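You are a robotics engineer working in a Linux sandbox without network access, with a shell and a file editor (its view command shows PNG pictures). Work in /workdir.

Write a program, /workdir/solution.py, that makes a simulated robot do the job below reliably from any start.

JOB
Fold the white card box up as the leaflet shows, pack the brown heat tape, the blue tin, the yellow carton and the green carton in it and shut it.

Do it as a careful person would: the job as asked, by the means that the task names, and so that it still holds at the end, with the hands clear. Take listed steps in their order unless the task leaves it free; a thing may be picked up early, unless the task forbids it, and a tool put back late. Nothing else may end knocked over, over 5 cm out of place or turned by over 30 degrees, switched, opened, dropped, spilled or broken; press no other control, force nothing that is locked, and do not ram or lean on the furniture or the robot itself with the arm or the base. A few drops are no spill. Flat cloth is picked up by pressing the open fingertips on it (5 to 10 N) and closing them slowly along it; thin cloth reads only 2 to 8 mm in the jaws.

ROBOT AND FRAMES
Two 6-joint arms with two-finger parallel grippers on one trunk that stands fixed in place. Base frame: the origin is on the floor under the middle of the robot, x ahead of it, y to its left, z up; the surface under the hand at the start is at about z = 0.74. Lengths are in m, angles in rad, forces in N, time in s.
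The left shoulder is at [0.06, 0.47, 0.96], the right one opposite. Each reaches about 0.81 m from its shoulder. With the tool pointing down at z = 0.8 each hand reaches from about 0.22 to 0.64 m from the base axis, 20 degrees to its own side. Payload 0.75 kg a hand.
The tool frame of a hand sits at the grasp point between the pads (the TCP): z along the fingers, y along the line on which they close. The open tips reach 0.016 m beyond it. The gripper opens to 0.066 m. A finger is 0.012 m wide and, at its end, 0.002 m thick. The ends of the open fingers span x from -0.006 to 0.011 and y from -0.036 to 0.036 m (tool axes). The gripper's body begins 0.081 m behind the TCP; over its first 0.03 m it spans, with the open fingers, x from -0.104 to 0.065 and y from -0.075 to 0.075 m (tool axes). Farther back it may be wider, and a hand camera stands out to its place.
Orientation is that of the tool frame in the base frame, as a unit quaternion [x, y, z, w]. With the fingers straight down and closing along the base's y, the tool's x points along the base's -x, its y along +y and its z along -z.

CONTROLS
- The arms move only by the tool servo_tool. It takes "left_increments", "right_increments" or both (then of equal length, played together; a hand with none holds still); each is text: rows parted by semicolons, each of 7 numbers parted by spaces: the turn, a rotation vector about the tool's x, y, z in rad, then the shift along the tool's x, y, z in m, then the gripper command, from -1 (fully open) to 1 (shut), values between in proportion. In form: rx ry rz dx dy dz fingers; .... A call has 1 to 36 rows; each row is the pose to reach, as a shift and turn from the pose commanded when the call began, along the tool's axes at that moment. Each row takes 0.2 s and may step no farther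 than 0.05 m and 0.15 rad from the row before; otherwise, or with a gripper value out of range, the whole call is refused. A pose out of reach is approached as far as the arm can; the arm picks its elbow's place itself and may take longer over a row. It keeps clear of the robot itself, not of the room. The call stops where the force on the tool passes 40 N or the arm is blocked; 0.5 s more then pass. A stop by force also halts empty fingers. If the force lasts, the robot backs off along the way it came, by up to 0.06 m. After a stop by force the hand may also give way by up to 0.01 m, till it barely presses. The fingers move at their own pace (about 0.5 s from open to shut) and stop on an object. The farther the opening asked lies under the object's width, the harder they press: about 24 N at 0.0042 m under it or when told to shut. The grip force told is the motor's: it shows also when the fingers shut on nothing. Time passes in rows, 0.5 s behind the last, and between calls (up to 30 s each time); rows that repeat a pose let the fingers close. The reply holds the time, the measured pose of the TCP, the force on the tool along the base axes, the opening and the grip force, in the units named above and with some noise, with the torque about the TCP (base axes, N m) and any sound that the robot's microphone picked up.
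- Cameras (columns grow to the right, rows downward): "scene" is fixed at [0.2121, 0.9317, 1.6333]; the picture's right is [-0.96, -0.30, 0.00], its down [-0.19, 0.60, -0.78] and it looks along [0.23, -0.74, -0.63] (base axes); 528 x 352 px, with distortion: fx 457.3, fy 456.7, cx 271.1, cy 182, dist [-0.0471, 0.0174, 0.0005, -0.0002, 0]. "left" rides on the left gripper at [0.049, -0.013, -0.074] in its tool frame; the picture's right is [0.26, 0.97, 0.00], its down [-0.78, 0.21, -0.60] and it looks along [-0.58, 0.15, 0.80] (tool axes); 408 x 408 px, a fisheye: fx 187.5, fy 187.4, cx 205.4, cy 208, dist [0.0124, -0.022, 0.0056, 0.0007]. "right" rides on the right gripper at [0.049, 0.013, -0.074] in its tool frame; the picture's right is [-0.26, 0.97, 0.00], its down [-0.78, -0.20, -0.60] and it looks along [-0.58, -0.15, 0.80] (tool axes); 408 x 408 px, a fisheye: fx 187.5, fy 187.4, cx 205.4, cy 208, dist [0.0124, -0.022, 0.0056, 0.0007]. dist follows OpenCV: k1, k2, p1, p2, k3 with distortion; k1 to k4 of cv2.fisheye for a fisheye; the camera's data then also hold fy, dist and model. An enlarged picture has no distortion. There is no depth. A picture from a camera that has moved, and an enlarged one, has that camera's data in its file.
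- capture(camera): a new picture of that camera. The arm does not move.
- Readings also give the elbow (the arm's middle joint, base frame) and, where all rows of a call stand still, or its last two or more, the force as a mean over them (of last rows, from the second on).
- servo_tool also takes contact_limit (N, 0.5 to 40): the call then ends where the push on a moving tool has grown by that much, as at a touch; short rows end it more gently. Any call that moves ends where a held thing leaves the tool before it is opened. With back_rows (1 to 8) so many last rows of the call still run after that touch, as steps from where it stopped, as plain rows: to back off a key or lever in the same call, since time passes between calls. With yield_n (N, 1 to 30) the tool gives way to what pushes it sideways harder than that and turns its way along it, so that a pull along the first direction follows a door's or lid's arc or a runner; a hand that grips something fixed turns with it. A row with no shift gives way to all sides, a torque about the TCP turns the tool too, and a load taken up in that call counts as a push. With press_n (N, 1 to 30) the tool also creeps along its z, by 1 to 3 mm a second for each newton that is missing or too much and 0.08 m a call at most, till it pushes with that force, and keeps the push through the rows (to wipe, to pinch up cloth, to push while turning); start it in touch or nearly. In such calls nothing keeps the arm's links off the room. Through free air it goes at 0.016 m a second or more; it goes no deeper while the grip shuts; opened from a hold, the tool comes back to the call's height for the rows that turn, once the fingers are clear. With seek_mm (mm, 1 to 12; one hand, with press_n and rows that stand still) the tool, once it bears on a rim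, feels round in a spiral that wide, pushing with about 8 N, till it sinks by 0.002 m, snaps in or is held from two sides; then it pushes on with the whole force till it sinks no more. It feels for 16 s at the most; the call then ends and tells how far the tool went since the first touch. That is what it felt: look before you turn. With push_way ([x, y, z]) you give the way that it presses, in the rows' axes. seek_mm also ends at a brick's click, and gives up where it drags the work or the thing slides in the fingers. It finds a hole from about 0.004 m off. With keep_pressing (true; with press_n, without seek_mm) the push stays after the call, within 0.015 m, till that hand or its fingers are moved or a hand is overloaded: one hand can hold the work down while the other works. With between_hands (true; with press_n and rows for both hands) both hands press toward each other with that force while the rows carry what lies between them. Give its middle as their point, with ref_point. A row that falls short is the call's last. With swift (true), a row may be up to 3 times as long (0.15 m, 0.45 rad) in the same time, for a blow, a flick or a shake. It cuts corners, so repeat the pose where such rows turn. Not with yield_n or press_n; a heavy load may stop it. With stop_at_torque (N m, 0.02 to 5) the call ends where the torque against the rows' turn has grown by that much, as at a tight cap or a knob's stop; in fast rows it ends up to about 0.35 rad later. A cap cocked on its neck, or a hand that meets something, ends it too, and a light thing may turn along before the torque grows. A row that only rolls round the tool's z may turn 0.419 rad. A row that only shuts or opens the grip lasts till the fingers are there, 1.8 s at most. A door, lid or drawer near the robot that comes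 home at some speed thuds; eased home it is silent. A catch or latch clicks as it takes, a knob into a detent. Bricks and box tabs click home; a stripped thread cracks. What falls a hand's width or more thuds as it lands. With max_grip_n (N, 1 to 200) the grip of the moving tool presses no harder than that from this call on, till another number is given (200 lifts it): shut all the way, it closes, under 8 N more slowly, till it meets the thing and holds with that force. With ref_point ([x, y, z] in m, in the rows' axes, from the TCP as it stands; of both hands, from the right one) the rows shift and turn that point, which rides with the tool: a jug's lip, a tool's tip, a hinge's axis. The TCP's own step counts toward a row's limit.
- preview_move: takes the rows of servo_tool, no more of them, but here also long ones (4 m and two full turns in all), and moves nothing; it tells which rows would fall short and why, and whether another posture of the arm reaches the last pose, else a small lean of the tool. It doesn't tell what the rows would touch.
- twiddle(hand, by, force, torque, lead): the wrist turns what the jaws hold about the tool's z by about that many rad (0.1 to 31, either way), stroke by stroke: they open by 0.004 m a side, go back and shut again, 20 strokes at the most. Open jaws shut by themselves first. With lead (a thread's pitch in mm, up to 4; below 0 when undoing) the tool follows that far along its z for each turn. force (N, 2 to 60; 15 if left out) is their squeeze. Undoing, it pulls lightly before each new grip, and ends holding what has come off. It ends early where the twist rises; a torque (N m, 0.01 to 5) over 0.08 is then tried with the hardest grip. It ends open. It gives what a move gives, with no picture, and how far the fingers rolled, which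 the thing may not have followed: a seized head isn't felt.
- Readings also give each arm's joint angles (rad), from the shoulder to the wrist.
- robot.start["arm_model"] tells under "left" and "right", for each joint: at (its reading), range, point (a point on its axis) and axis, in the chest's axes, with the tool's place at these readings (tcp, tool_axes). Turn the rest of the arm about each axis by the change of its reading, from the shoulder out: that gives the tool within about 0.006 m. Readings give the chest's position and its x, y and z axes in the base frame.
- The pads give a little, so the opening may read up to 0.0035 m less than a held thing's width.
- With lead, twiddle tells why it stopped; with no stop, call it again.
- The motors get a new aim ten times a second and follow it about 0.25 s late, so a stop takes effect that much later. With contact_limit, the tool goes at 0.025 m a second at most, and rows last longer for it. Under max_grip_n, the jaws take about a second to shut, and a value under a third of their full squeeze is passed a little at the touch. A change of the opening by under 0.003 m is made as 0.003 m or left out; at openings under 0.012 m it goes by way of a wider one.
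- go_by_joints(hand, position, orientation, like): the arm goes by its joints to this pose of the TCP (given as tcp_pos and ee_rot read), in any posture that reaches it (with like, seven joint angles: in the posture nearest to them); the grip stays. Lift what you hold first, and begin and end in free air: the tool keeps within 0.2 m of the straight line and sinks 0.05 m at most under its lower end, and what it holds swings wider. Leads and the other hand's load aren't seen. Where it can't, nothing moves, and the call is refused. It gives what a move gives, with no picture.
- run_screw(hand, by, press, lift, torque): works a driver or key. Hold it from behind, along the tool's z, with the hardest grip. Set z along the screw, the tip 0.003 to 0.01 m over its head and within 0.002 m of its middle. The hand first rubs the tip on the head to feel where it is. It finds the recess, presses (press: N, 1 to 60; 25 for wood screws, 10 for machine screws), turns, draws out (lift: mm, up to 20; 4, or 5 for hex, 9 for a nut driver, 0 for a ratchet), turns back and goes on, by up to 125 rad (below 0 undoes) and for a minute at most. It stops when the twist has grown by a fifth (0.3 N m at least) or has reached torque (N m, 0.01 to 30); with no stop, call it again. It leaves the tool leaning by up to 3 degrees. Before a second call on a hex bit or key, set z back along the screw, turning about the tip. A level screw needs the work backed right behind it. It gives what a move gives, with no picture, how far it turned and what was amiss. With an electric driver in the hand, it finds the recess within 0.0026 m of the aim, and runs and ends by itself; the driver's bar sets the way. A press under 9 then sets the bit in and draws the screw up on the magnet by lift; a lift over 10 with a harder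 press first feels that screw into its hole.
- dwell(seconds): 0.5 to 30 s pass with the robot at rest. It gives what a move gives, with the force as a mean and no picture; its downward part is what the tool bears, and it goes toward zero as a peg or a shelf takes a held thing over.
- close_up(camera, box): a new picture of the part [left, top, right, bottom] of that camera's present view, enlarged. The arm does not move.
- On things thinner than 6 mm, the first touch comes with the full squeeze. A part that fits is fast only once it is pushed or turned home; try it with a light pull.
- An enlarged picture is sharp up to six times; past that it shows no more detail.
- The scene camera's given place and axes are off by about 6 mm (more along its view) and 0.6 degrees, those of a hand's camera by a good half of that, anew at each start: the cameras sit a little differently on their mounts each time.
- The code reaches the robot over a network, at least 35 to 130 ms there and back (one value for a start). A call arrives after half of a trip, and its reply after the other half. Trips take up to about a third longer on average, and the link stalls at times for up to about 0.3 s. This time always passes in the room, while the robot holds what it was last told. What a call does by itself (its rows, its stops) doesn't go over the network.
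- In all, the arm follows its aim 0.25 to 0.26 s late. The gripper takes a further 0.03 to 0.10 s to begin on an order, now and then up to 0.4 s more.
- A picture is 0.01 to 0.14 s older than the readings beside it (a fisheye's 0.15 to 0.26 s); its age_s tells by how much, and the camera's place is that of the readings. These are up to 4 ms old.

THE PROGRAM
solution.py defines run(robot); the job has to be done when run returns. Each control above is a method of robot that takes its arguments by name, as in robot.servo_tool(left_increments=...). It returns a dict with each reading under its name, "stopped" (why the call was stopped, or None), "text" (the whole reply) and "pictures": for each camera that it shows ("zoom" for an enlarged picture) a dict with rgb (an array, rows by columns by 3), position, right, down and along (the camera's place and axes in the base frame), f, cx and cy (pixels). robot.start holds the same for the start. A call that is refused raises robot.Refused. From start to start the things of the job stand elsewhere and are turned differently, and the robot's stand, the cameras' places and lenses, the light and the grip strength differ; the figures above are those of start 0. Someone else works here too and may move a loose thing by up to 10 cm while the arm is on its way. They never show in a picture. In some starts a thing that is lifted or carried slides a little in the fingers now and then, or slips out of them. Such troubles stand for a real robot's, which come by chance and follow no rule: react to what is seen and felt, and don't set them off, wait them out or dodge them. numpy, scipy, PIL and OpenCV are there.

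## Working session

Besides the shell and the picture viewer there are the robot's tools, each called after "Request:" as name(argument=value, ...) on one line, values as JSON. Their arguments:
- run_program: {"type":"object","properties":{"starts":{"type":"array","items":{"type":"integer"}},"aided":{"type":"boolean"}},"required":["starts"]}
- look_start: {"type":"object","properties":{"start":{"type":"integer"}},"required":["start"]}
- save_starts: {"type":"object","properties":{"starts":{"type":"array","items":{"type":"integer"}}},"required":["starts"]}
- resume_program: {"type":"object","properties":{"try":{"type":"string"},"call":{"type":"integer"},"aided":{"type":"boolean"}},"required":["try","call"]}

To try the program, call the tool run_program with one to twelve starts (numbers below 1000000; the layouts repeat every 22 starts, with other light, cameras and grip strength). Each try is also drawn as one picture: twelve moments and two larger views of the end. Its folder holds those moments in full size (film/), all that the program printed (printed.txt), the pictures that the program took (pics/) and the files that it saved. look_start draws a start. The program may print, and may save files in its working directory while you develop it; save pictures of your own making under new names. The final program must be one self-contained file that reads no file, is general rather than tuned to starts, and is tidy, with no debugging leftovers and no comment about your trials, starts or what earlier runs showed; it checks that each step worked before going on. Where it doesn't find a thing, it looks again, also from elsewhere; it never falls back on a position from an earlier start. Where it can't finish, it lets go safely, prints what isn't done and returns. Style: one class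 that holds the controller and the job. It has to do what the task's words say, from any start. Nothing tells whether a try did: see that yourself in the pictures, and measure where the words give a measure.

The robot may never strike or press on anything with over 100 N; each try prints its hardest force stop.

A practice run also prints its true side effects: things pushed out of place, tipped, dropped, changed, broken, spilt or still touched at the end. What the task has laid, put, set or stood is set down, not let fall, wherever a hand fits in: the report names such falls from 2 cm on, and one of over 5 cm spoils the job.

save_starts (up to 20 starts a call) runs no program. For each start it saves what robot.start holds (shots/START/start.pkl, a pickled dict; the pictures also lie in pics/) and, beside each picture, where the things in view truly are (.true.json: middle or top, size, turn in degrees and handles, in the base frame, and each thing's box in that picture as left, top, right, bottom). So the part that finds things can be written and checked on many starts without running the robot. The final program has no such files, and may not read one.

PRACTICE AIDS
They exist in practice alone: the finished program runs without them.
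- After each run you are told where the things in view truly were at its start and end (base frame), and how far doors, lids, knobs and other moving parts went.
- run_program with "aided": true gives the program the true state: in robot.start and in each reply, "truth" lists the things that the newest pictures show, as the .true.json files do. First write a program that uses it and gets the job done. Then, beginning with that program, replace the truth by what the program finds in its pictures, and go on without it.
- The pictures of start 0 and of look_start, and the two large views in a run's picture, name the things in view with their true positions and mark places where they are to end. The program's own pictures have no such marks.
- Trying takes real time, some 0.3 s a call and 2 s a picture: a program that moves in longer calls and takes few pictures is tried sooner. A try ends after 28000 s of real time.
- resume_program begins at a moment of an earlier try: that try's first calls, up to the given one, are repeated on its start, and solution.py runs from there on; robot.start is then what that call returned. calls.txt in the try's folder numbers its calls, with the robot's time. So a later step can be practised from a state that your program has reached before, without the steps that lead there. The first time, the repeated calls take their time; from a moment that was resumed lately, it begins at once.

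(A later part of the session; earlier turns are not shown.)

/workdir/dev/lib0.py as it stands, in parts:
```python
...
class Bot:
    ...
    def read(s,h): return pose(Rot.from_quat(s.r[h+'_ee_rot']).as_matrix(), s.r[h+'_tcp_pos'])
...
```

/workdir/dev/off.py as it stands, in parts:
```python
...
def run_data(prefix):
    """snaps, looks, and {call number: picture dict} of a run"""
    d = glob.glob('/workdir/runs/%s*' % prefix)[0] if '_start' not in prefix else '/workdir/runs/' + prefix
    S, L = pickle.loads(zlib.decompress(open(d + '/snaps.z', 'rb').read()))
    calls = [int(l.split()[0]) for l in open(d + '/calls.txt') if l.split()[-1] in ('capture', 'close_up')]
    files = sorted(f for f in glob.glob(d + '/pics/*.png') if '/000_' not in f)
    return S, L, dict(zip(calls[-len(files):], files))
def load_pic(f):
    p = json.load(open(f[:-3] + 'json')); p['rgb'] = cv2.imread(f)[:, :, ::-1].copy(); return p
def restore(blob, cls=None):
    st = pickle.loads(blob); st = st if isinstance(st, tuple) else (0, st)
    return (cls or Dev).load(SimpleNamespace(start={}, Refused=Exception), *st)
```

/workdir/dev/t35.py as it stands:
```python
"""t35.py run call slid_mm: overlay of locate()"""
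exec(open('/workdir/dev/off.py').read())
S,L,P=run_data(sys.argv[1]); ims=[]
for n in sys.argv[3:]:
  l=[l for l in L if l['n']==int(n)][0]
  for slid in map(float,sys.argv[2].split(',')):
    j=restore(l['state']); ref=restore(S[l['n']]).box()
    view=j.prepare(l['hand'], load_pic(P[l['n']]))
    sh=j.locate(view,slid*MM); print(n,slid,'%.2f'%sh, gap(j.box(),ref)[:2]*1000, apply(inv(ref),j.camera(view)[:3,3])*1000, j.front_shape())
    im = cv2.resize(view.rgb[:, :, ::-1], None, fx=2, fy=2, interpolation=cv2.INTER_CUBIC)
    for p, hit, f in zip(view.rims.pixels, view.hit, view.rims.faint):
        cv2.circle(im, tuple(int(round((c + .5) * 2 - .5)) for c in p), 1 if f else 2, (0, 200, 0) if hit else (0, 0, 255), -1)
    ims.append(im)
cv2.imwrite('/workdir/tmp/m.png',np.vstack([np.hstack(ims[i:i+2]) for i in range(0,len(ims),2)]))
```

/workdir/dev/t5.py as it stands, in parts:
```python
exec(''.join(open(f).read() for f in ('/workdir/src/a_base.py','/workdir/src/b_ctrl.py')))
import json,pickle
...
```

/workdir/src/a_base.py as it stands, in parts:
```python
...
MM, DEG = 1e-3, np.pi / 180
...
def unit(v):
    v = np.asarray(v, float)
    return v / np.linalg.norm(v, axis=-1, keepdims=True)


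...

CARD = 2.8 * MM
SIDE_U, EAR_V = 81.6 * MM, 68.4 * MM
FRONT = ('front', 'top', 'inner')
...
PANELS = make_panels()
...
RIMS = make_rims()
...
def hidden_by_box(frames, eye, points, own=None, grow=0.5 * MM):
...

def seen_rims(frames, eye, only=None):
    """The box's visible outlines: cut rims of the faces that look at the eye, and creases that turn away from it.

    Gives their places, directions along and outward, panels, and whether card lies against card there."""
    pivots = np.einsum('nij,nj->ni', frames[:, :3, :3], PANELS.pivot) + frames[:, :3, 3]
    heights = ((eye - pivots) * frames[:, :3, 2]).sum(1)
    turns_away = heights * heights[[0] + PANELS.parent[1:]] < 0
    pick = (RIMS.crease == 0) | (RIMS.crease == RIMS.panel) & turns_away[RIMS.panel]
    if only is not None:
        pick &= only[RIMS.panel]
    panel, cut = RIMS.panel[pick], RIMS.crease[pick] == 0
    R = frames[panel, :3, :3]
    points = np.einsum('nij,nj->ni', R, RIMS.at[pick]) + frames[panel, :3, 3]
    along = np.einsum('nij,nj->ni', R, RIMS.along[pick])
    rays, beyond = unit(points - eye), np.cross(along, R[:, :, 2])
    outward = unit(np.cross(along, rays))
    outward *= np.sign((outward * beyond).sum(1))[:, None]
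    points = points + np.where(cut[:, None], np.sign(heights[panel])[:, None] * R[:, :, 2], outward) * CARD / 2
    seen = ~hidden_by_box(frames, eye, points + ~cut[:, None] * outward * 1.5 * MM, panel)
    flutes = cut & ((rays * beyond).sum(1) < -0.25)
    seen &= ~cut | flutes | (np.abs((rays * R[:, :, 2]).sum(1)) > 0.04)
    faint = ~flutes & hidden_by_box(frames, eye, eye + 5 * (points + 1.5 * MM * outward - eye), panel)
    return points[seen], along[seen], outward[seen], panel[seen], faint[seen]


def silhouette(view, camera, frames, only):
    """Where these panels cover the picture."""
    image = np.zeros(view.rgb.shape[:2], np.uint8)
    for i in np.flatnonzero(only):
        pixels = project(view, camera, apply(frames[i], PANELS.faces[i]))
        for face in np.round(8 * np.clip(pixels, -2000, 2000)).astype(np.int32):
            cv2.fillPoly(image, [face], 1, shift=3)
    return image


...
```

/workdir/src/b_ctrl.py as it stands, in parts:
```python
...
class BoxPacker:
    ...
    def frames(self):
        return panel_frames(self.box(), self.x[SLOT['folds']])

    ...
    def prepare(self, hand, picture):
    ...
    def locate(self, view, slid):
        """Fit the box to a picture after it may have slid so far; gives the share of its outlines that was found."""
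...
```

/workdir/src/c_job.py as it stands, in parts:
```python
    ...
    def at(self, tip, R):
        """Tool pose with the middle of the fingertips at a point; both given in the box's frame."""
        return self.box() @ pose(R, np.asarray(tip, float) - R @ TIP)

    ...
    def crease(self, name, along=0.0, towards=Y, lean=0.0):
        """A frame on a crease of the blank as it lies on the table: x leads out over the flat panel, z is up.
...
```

View /workdir/tmp/m.png

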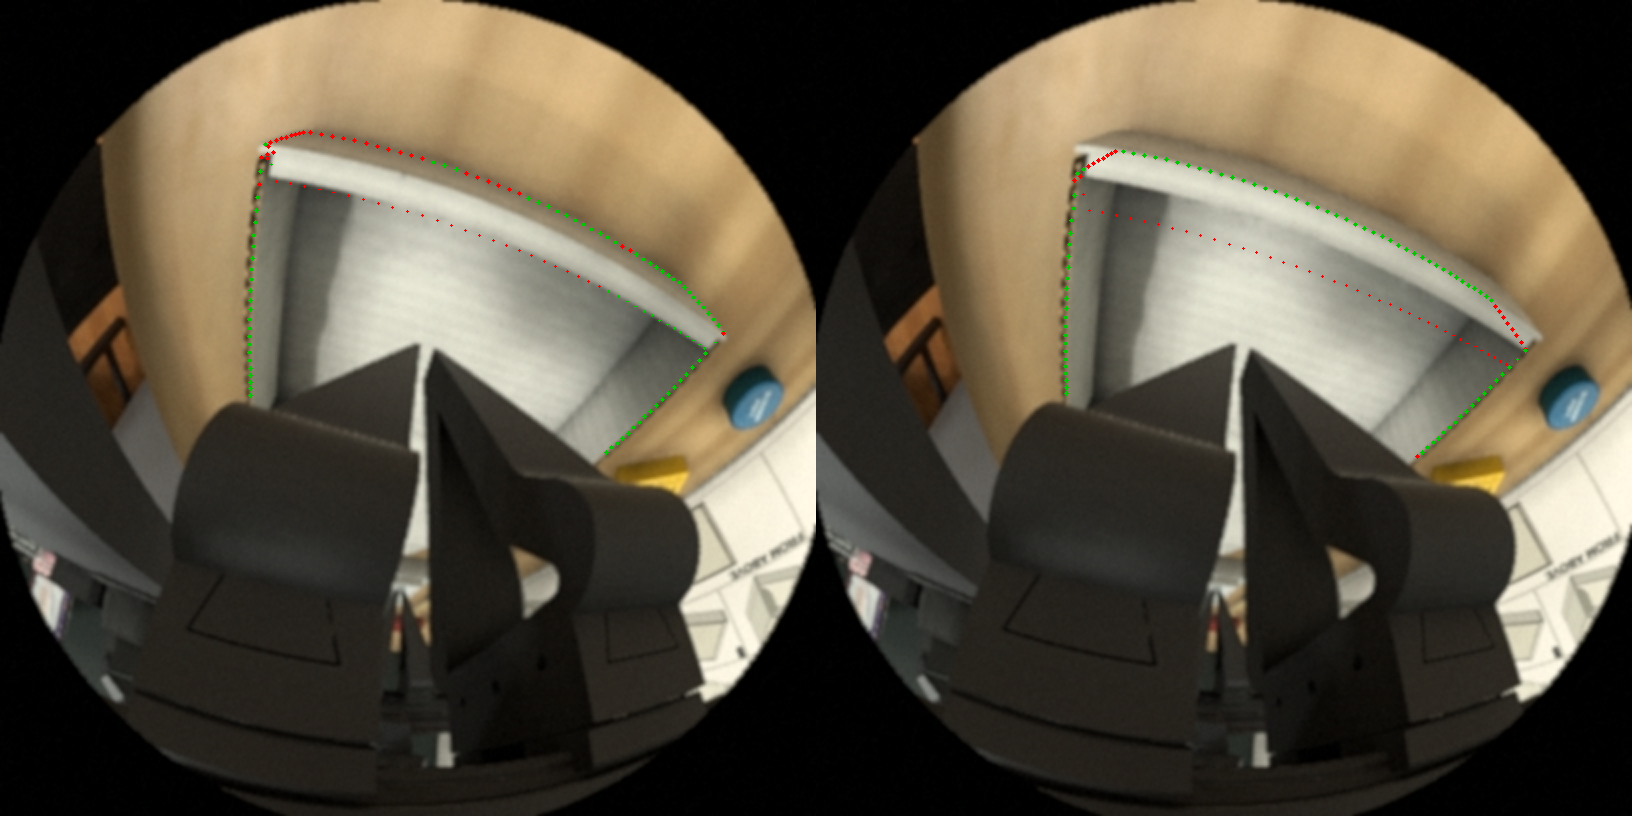

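```bash
cd /workdir && python3 - <<'EOF'
p='src/a_base.py'; s=open(p).read()
a=s.index("def seen_rims("); b=s.index("def silhouette(")
s=s[:a]+'''def seen_rims(frames, eye, only=None):
    """The box's visible outlines: cut rims of the faces that look at the eye, creases that turn away from it,
    and both edges of the finished front wall's bright top.

    Gives their places, directions along and outward, panels, and whether they may show only faintly."""
    pivots = np.einsum('nij,nj->ni', frames[:, :3, :3], PANELS.pivot) + frames[:, :3, 3]
    heights = ((eye - pivots) * frames[:, :3, 2]).sum(1)
    turns_away = heights * heights[[0] + PANELS.parent[1:]] < 0
    front, top, inner = (PANELS.index[name] for name in FRONT)
    rolled = frames[top, 2, 2] < -0.95
    pick = (RIMS.crease == 0) | (RIMS.crease == RIMS.panel) & turns_away[RIMS.panel]
    if rolled:
        pick = pick & (RIMS.crease != inner) | (RIMS.panel == top)
    if only is not None:
        pick &= only[RIMS.panel]
    panel, cut = RIMS.panel[pick], RIMS.crease[pick] == 0
    ridge = rolled & (panel == top) & ~cut
    R = frames[panel, :3, :3]
    points = np.einsum('nij,nj->ni', R, RIMS.at[pick]) + frames[panel, :3, 3]
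    along = np.einsum('nij,nj->ni', R, RIMS.along[pick])
    rays, beyond = unit(points - eye), np.cross(along, R[:, :, 2])
    outward = unit(np.cross(along, rays))
    outward *= np.sign((outward * beyond).sum(1))[:, None]
    face = np.sign(heights[panel])[:, None] * R[:, :, 2]
    points = points + np.select([cut[:, None], ridge[:, None]], [face, face + RIDGE * beyond], outward) * CARD / 2
    seen = ~hidden_by_box(frames, eye, points + ~cut[:, None] * outward * 1.5 * MM, panel)
    flutes = cut & ((rays * beyond).sum(1) < -0.25)
    seen &= ~cut | flutes | (np.abs((rays * R[:, :, 2]).sum(1)) > 0.04)
    faint = ~flutes & ~ridge & hidden_by_box(frames, eye, eye + 5 * (points + 1.5 * MM * outward - eye), panel)
    faint |= rolled & (panel == front)
    return points[seen], along[seen], outward[seen], panel[seen], faint[seen]


'''+s[b:]
s=s.replace("CARD = 2.8 * MM\n","CARD, RIDGE = 2.8 * MM, 0.8\n")
open(p,'w').write(s)
EOF
python3 dev/t35.py 074_start24 3,45 254 455
```

```text
254 3.0 0.81 [-0.0 -0.7] [-43.1  96.8 136.0] [88.4 89.6 89.5]
254 45.0 0.82 [ 0.0 -0.6] [-43.1  96.8 136.2] [88.3 89.8 89.5]
455 3.0 0.83 [ 0.3 -0.0] [-15.7  -2.9 293.6] [89.4 89.4 89.3]
455 45.0 0.84 [ 0.0 -0.4] [-15.6  -2.8 293.8] [89.6 89.3 89.2]
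```

View /workdir/tmp/m.png

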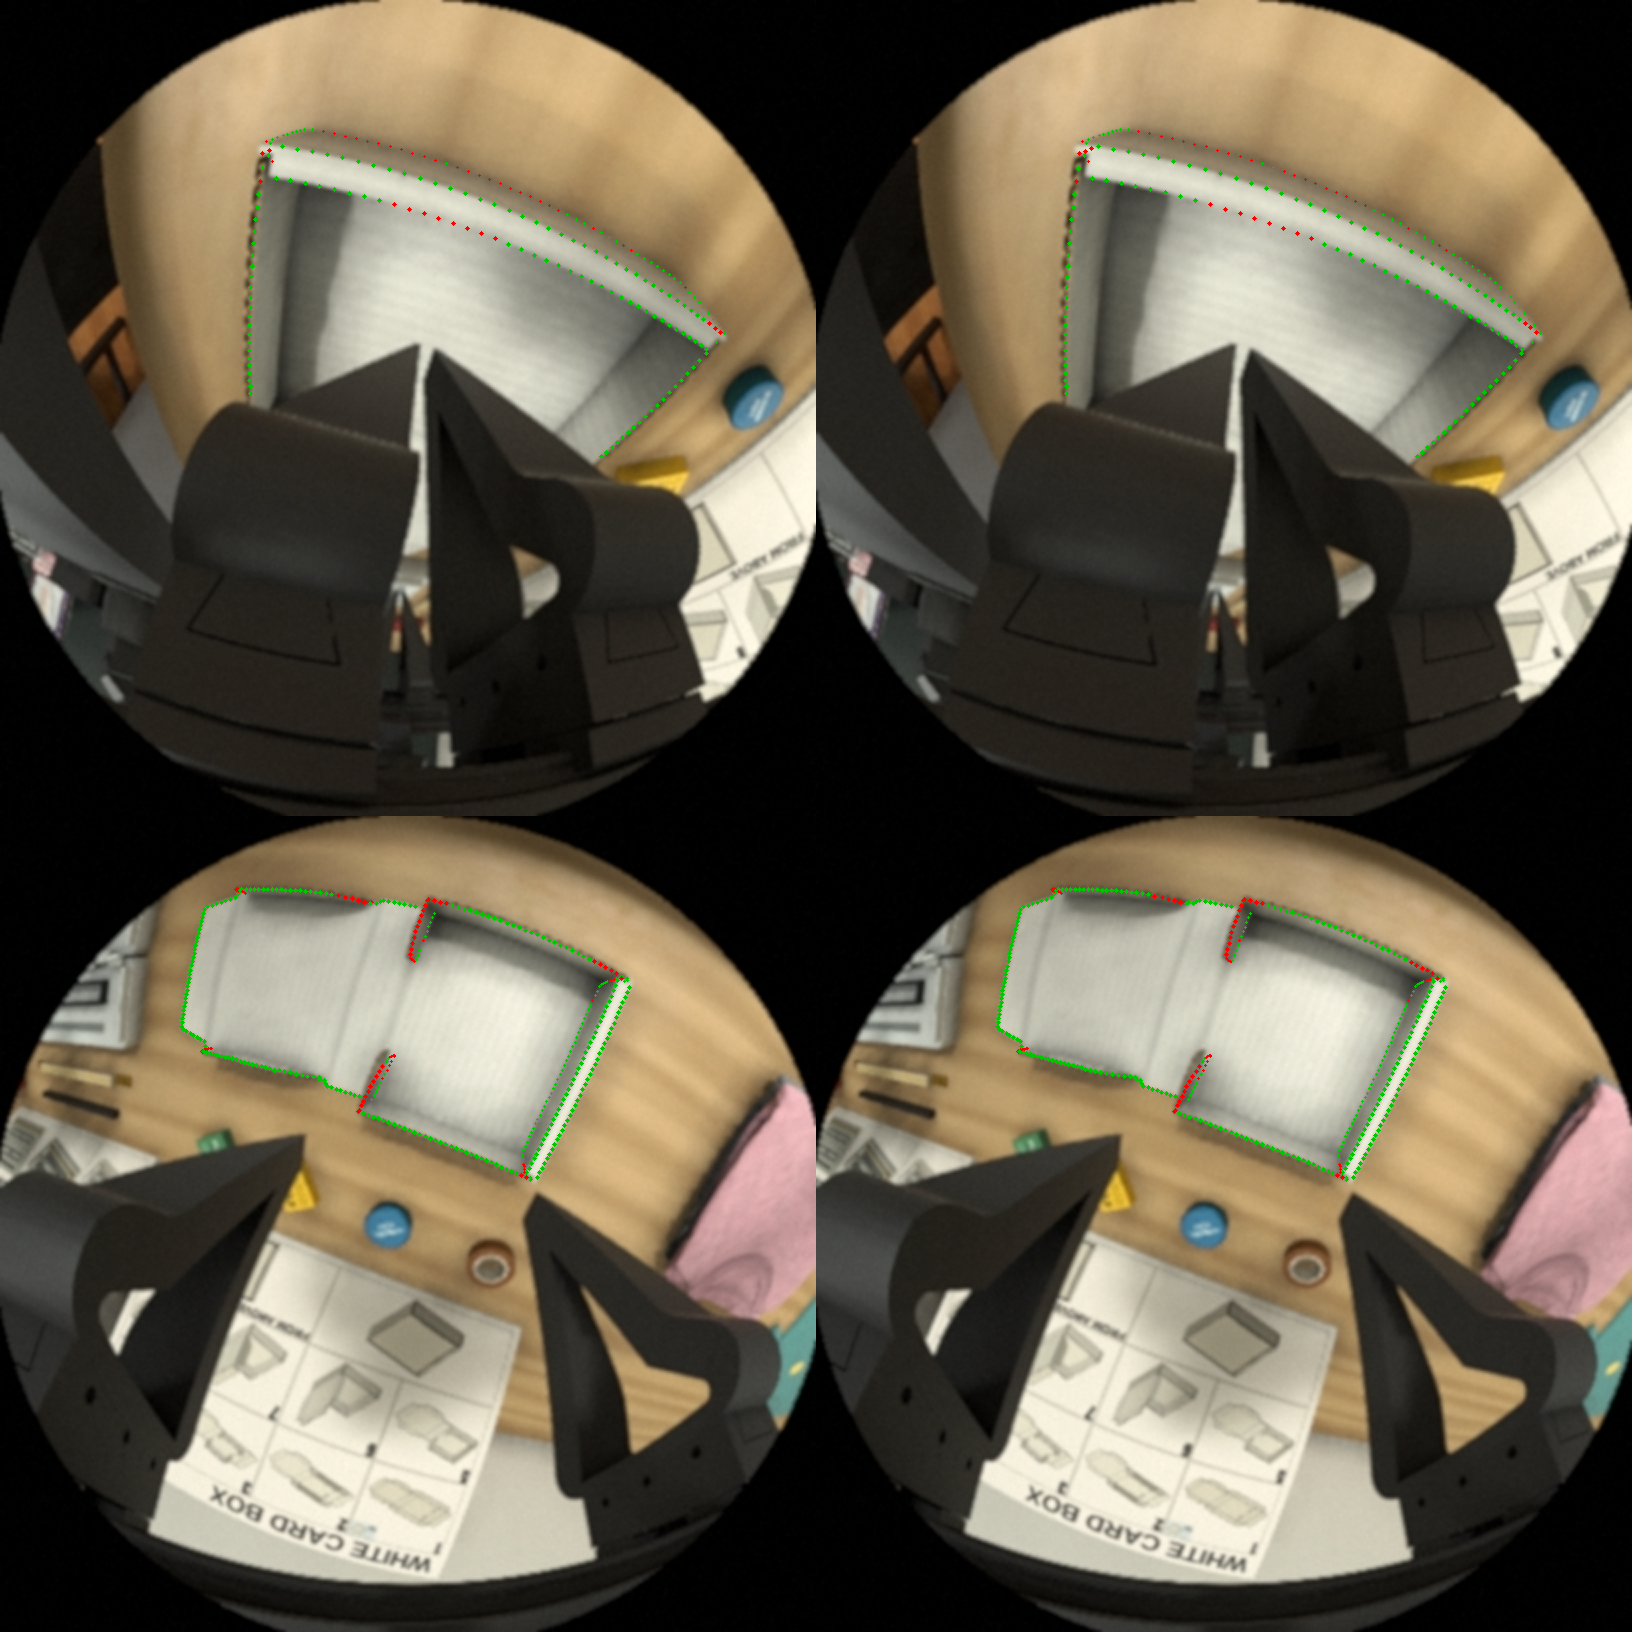

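```bash
cd /workdir && cat > dev/t36.py <<'EOF'
exec(open('/workdir/dev/off.py').read())
cases=[]
for r in ('074_start24','074_start30','074_start23','074_start40'):
    S,L,P=run_data(r)
    cases+=[(l,P[l['n']]) for l in L if l['who'] in('drag','carry','bring_lid') and restore(l['state']).locked and l['n'] in P][::2]
for RIDGE in (0,.3,.55,.8):
    out=[]
    for l,f in cases:
        j=restore(l['state']); view=j.prepare(l['hand'], load_pic(f)); sh=j.locate(view,3*MM); t=view.rims.panel==2
        out.append((sh,view.hit[t].mean() if t.any() else np.nan))
    print(RIDGE,len(out),'%.3f %.3f'%tuple(np.nanmean(out,0)),'min %.2f'%np.min(np.array(out)[:,0]))
EOF
time python3 dev/t36.py
```

```text
0 25 0.633 0.584 min 0.55
0.3 25 0.687 0.645 min 0.57
0.55 25 0.799 0.881 min 0.63
0.8 25 0.800 0.906 min 0.67
real	0m18.062s
user	0m22.530s
sys	0m0.232s
```

```bash
cd /workdir && sed -i 's/CARD, RIDGE = 2.8 \* MM, 0.8/CARD = 2.8 * MM/; s/face + RIDGE \* beyond/face + 0.7 * beyond/' src/a_base.py
./mk.sh exp/all.py && (nice -n 19 python3 dev/t30.py 074 > tmp/t30_after.txt 2>&1 &)
```

```text
(no output)
```

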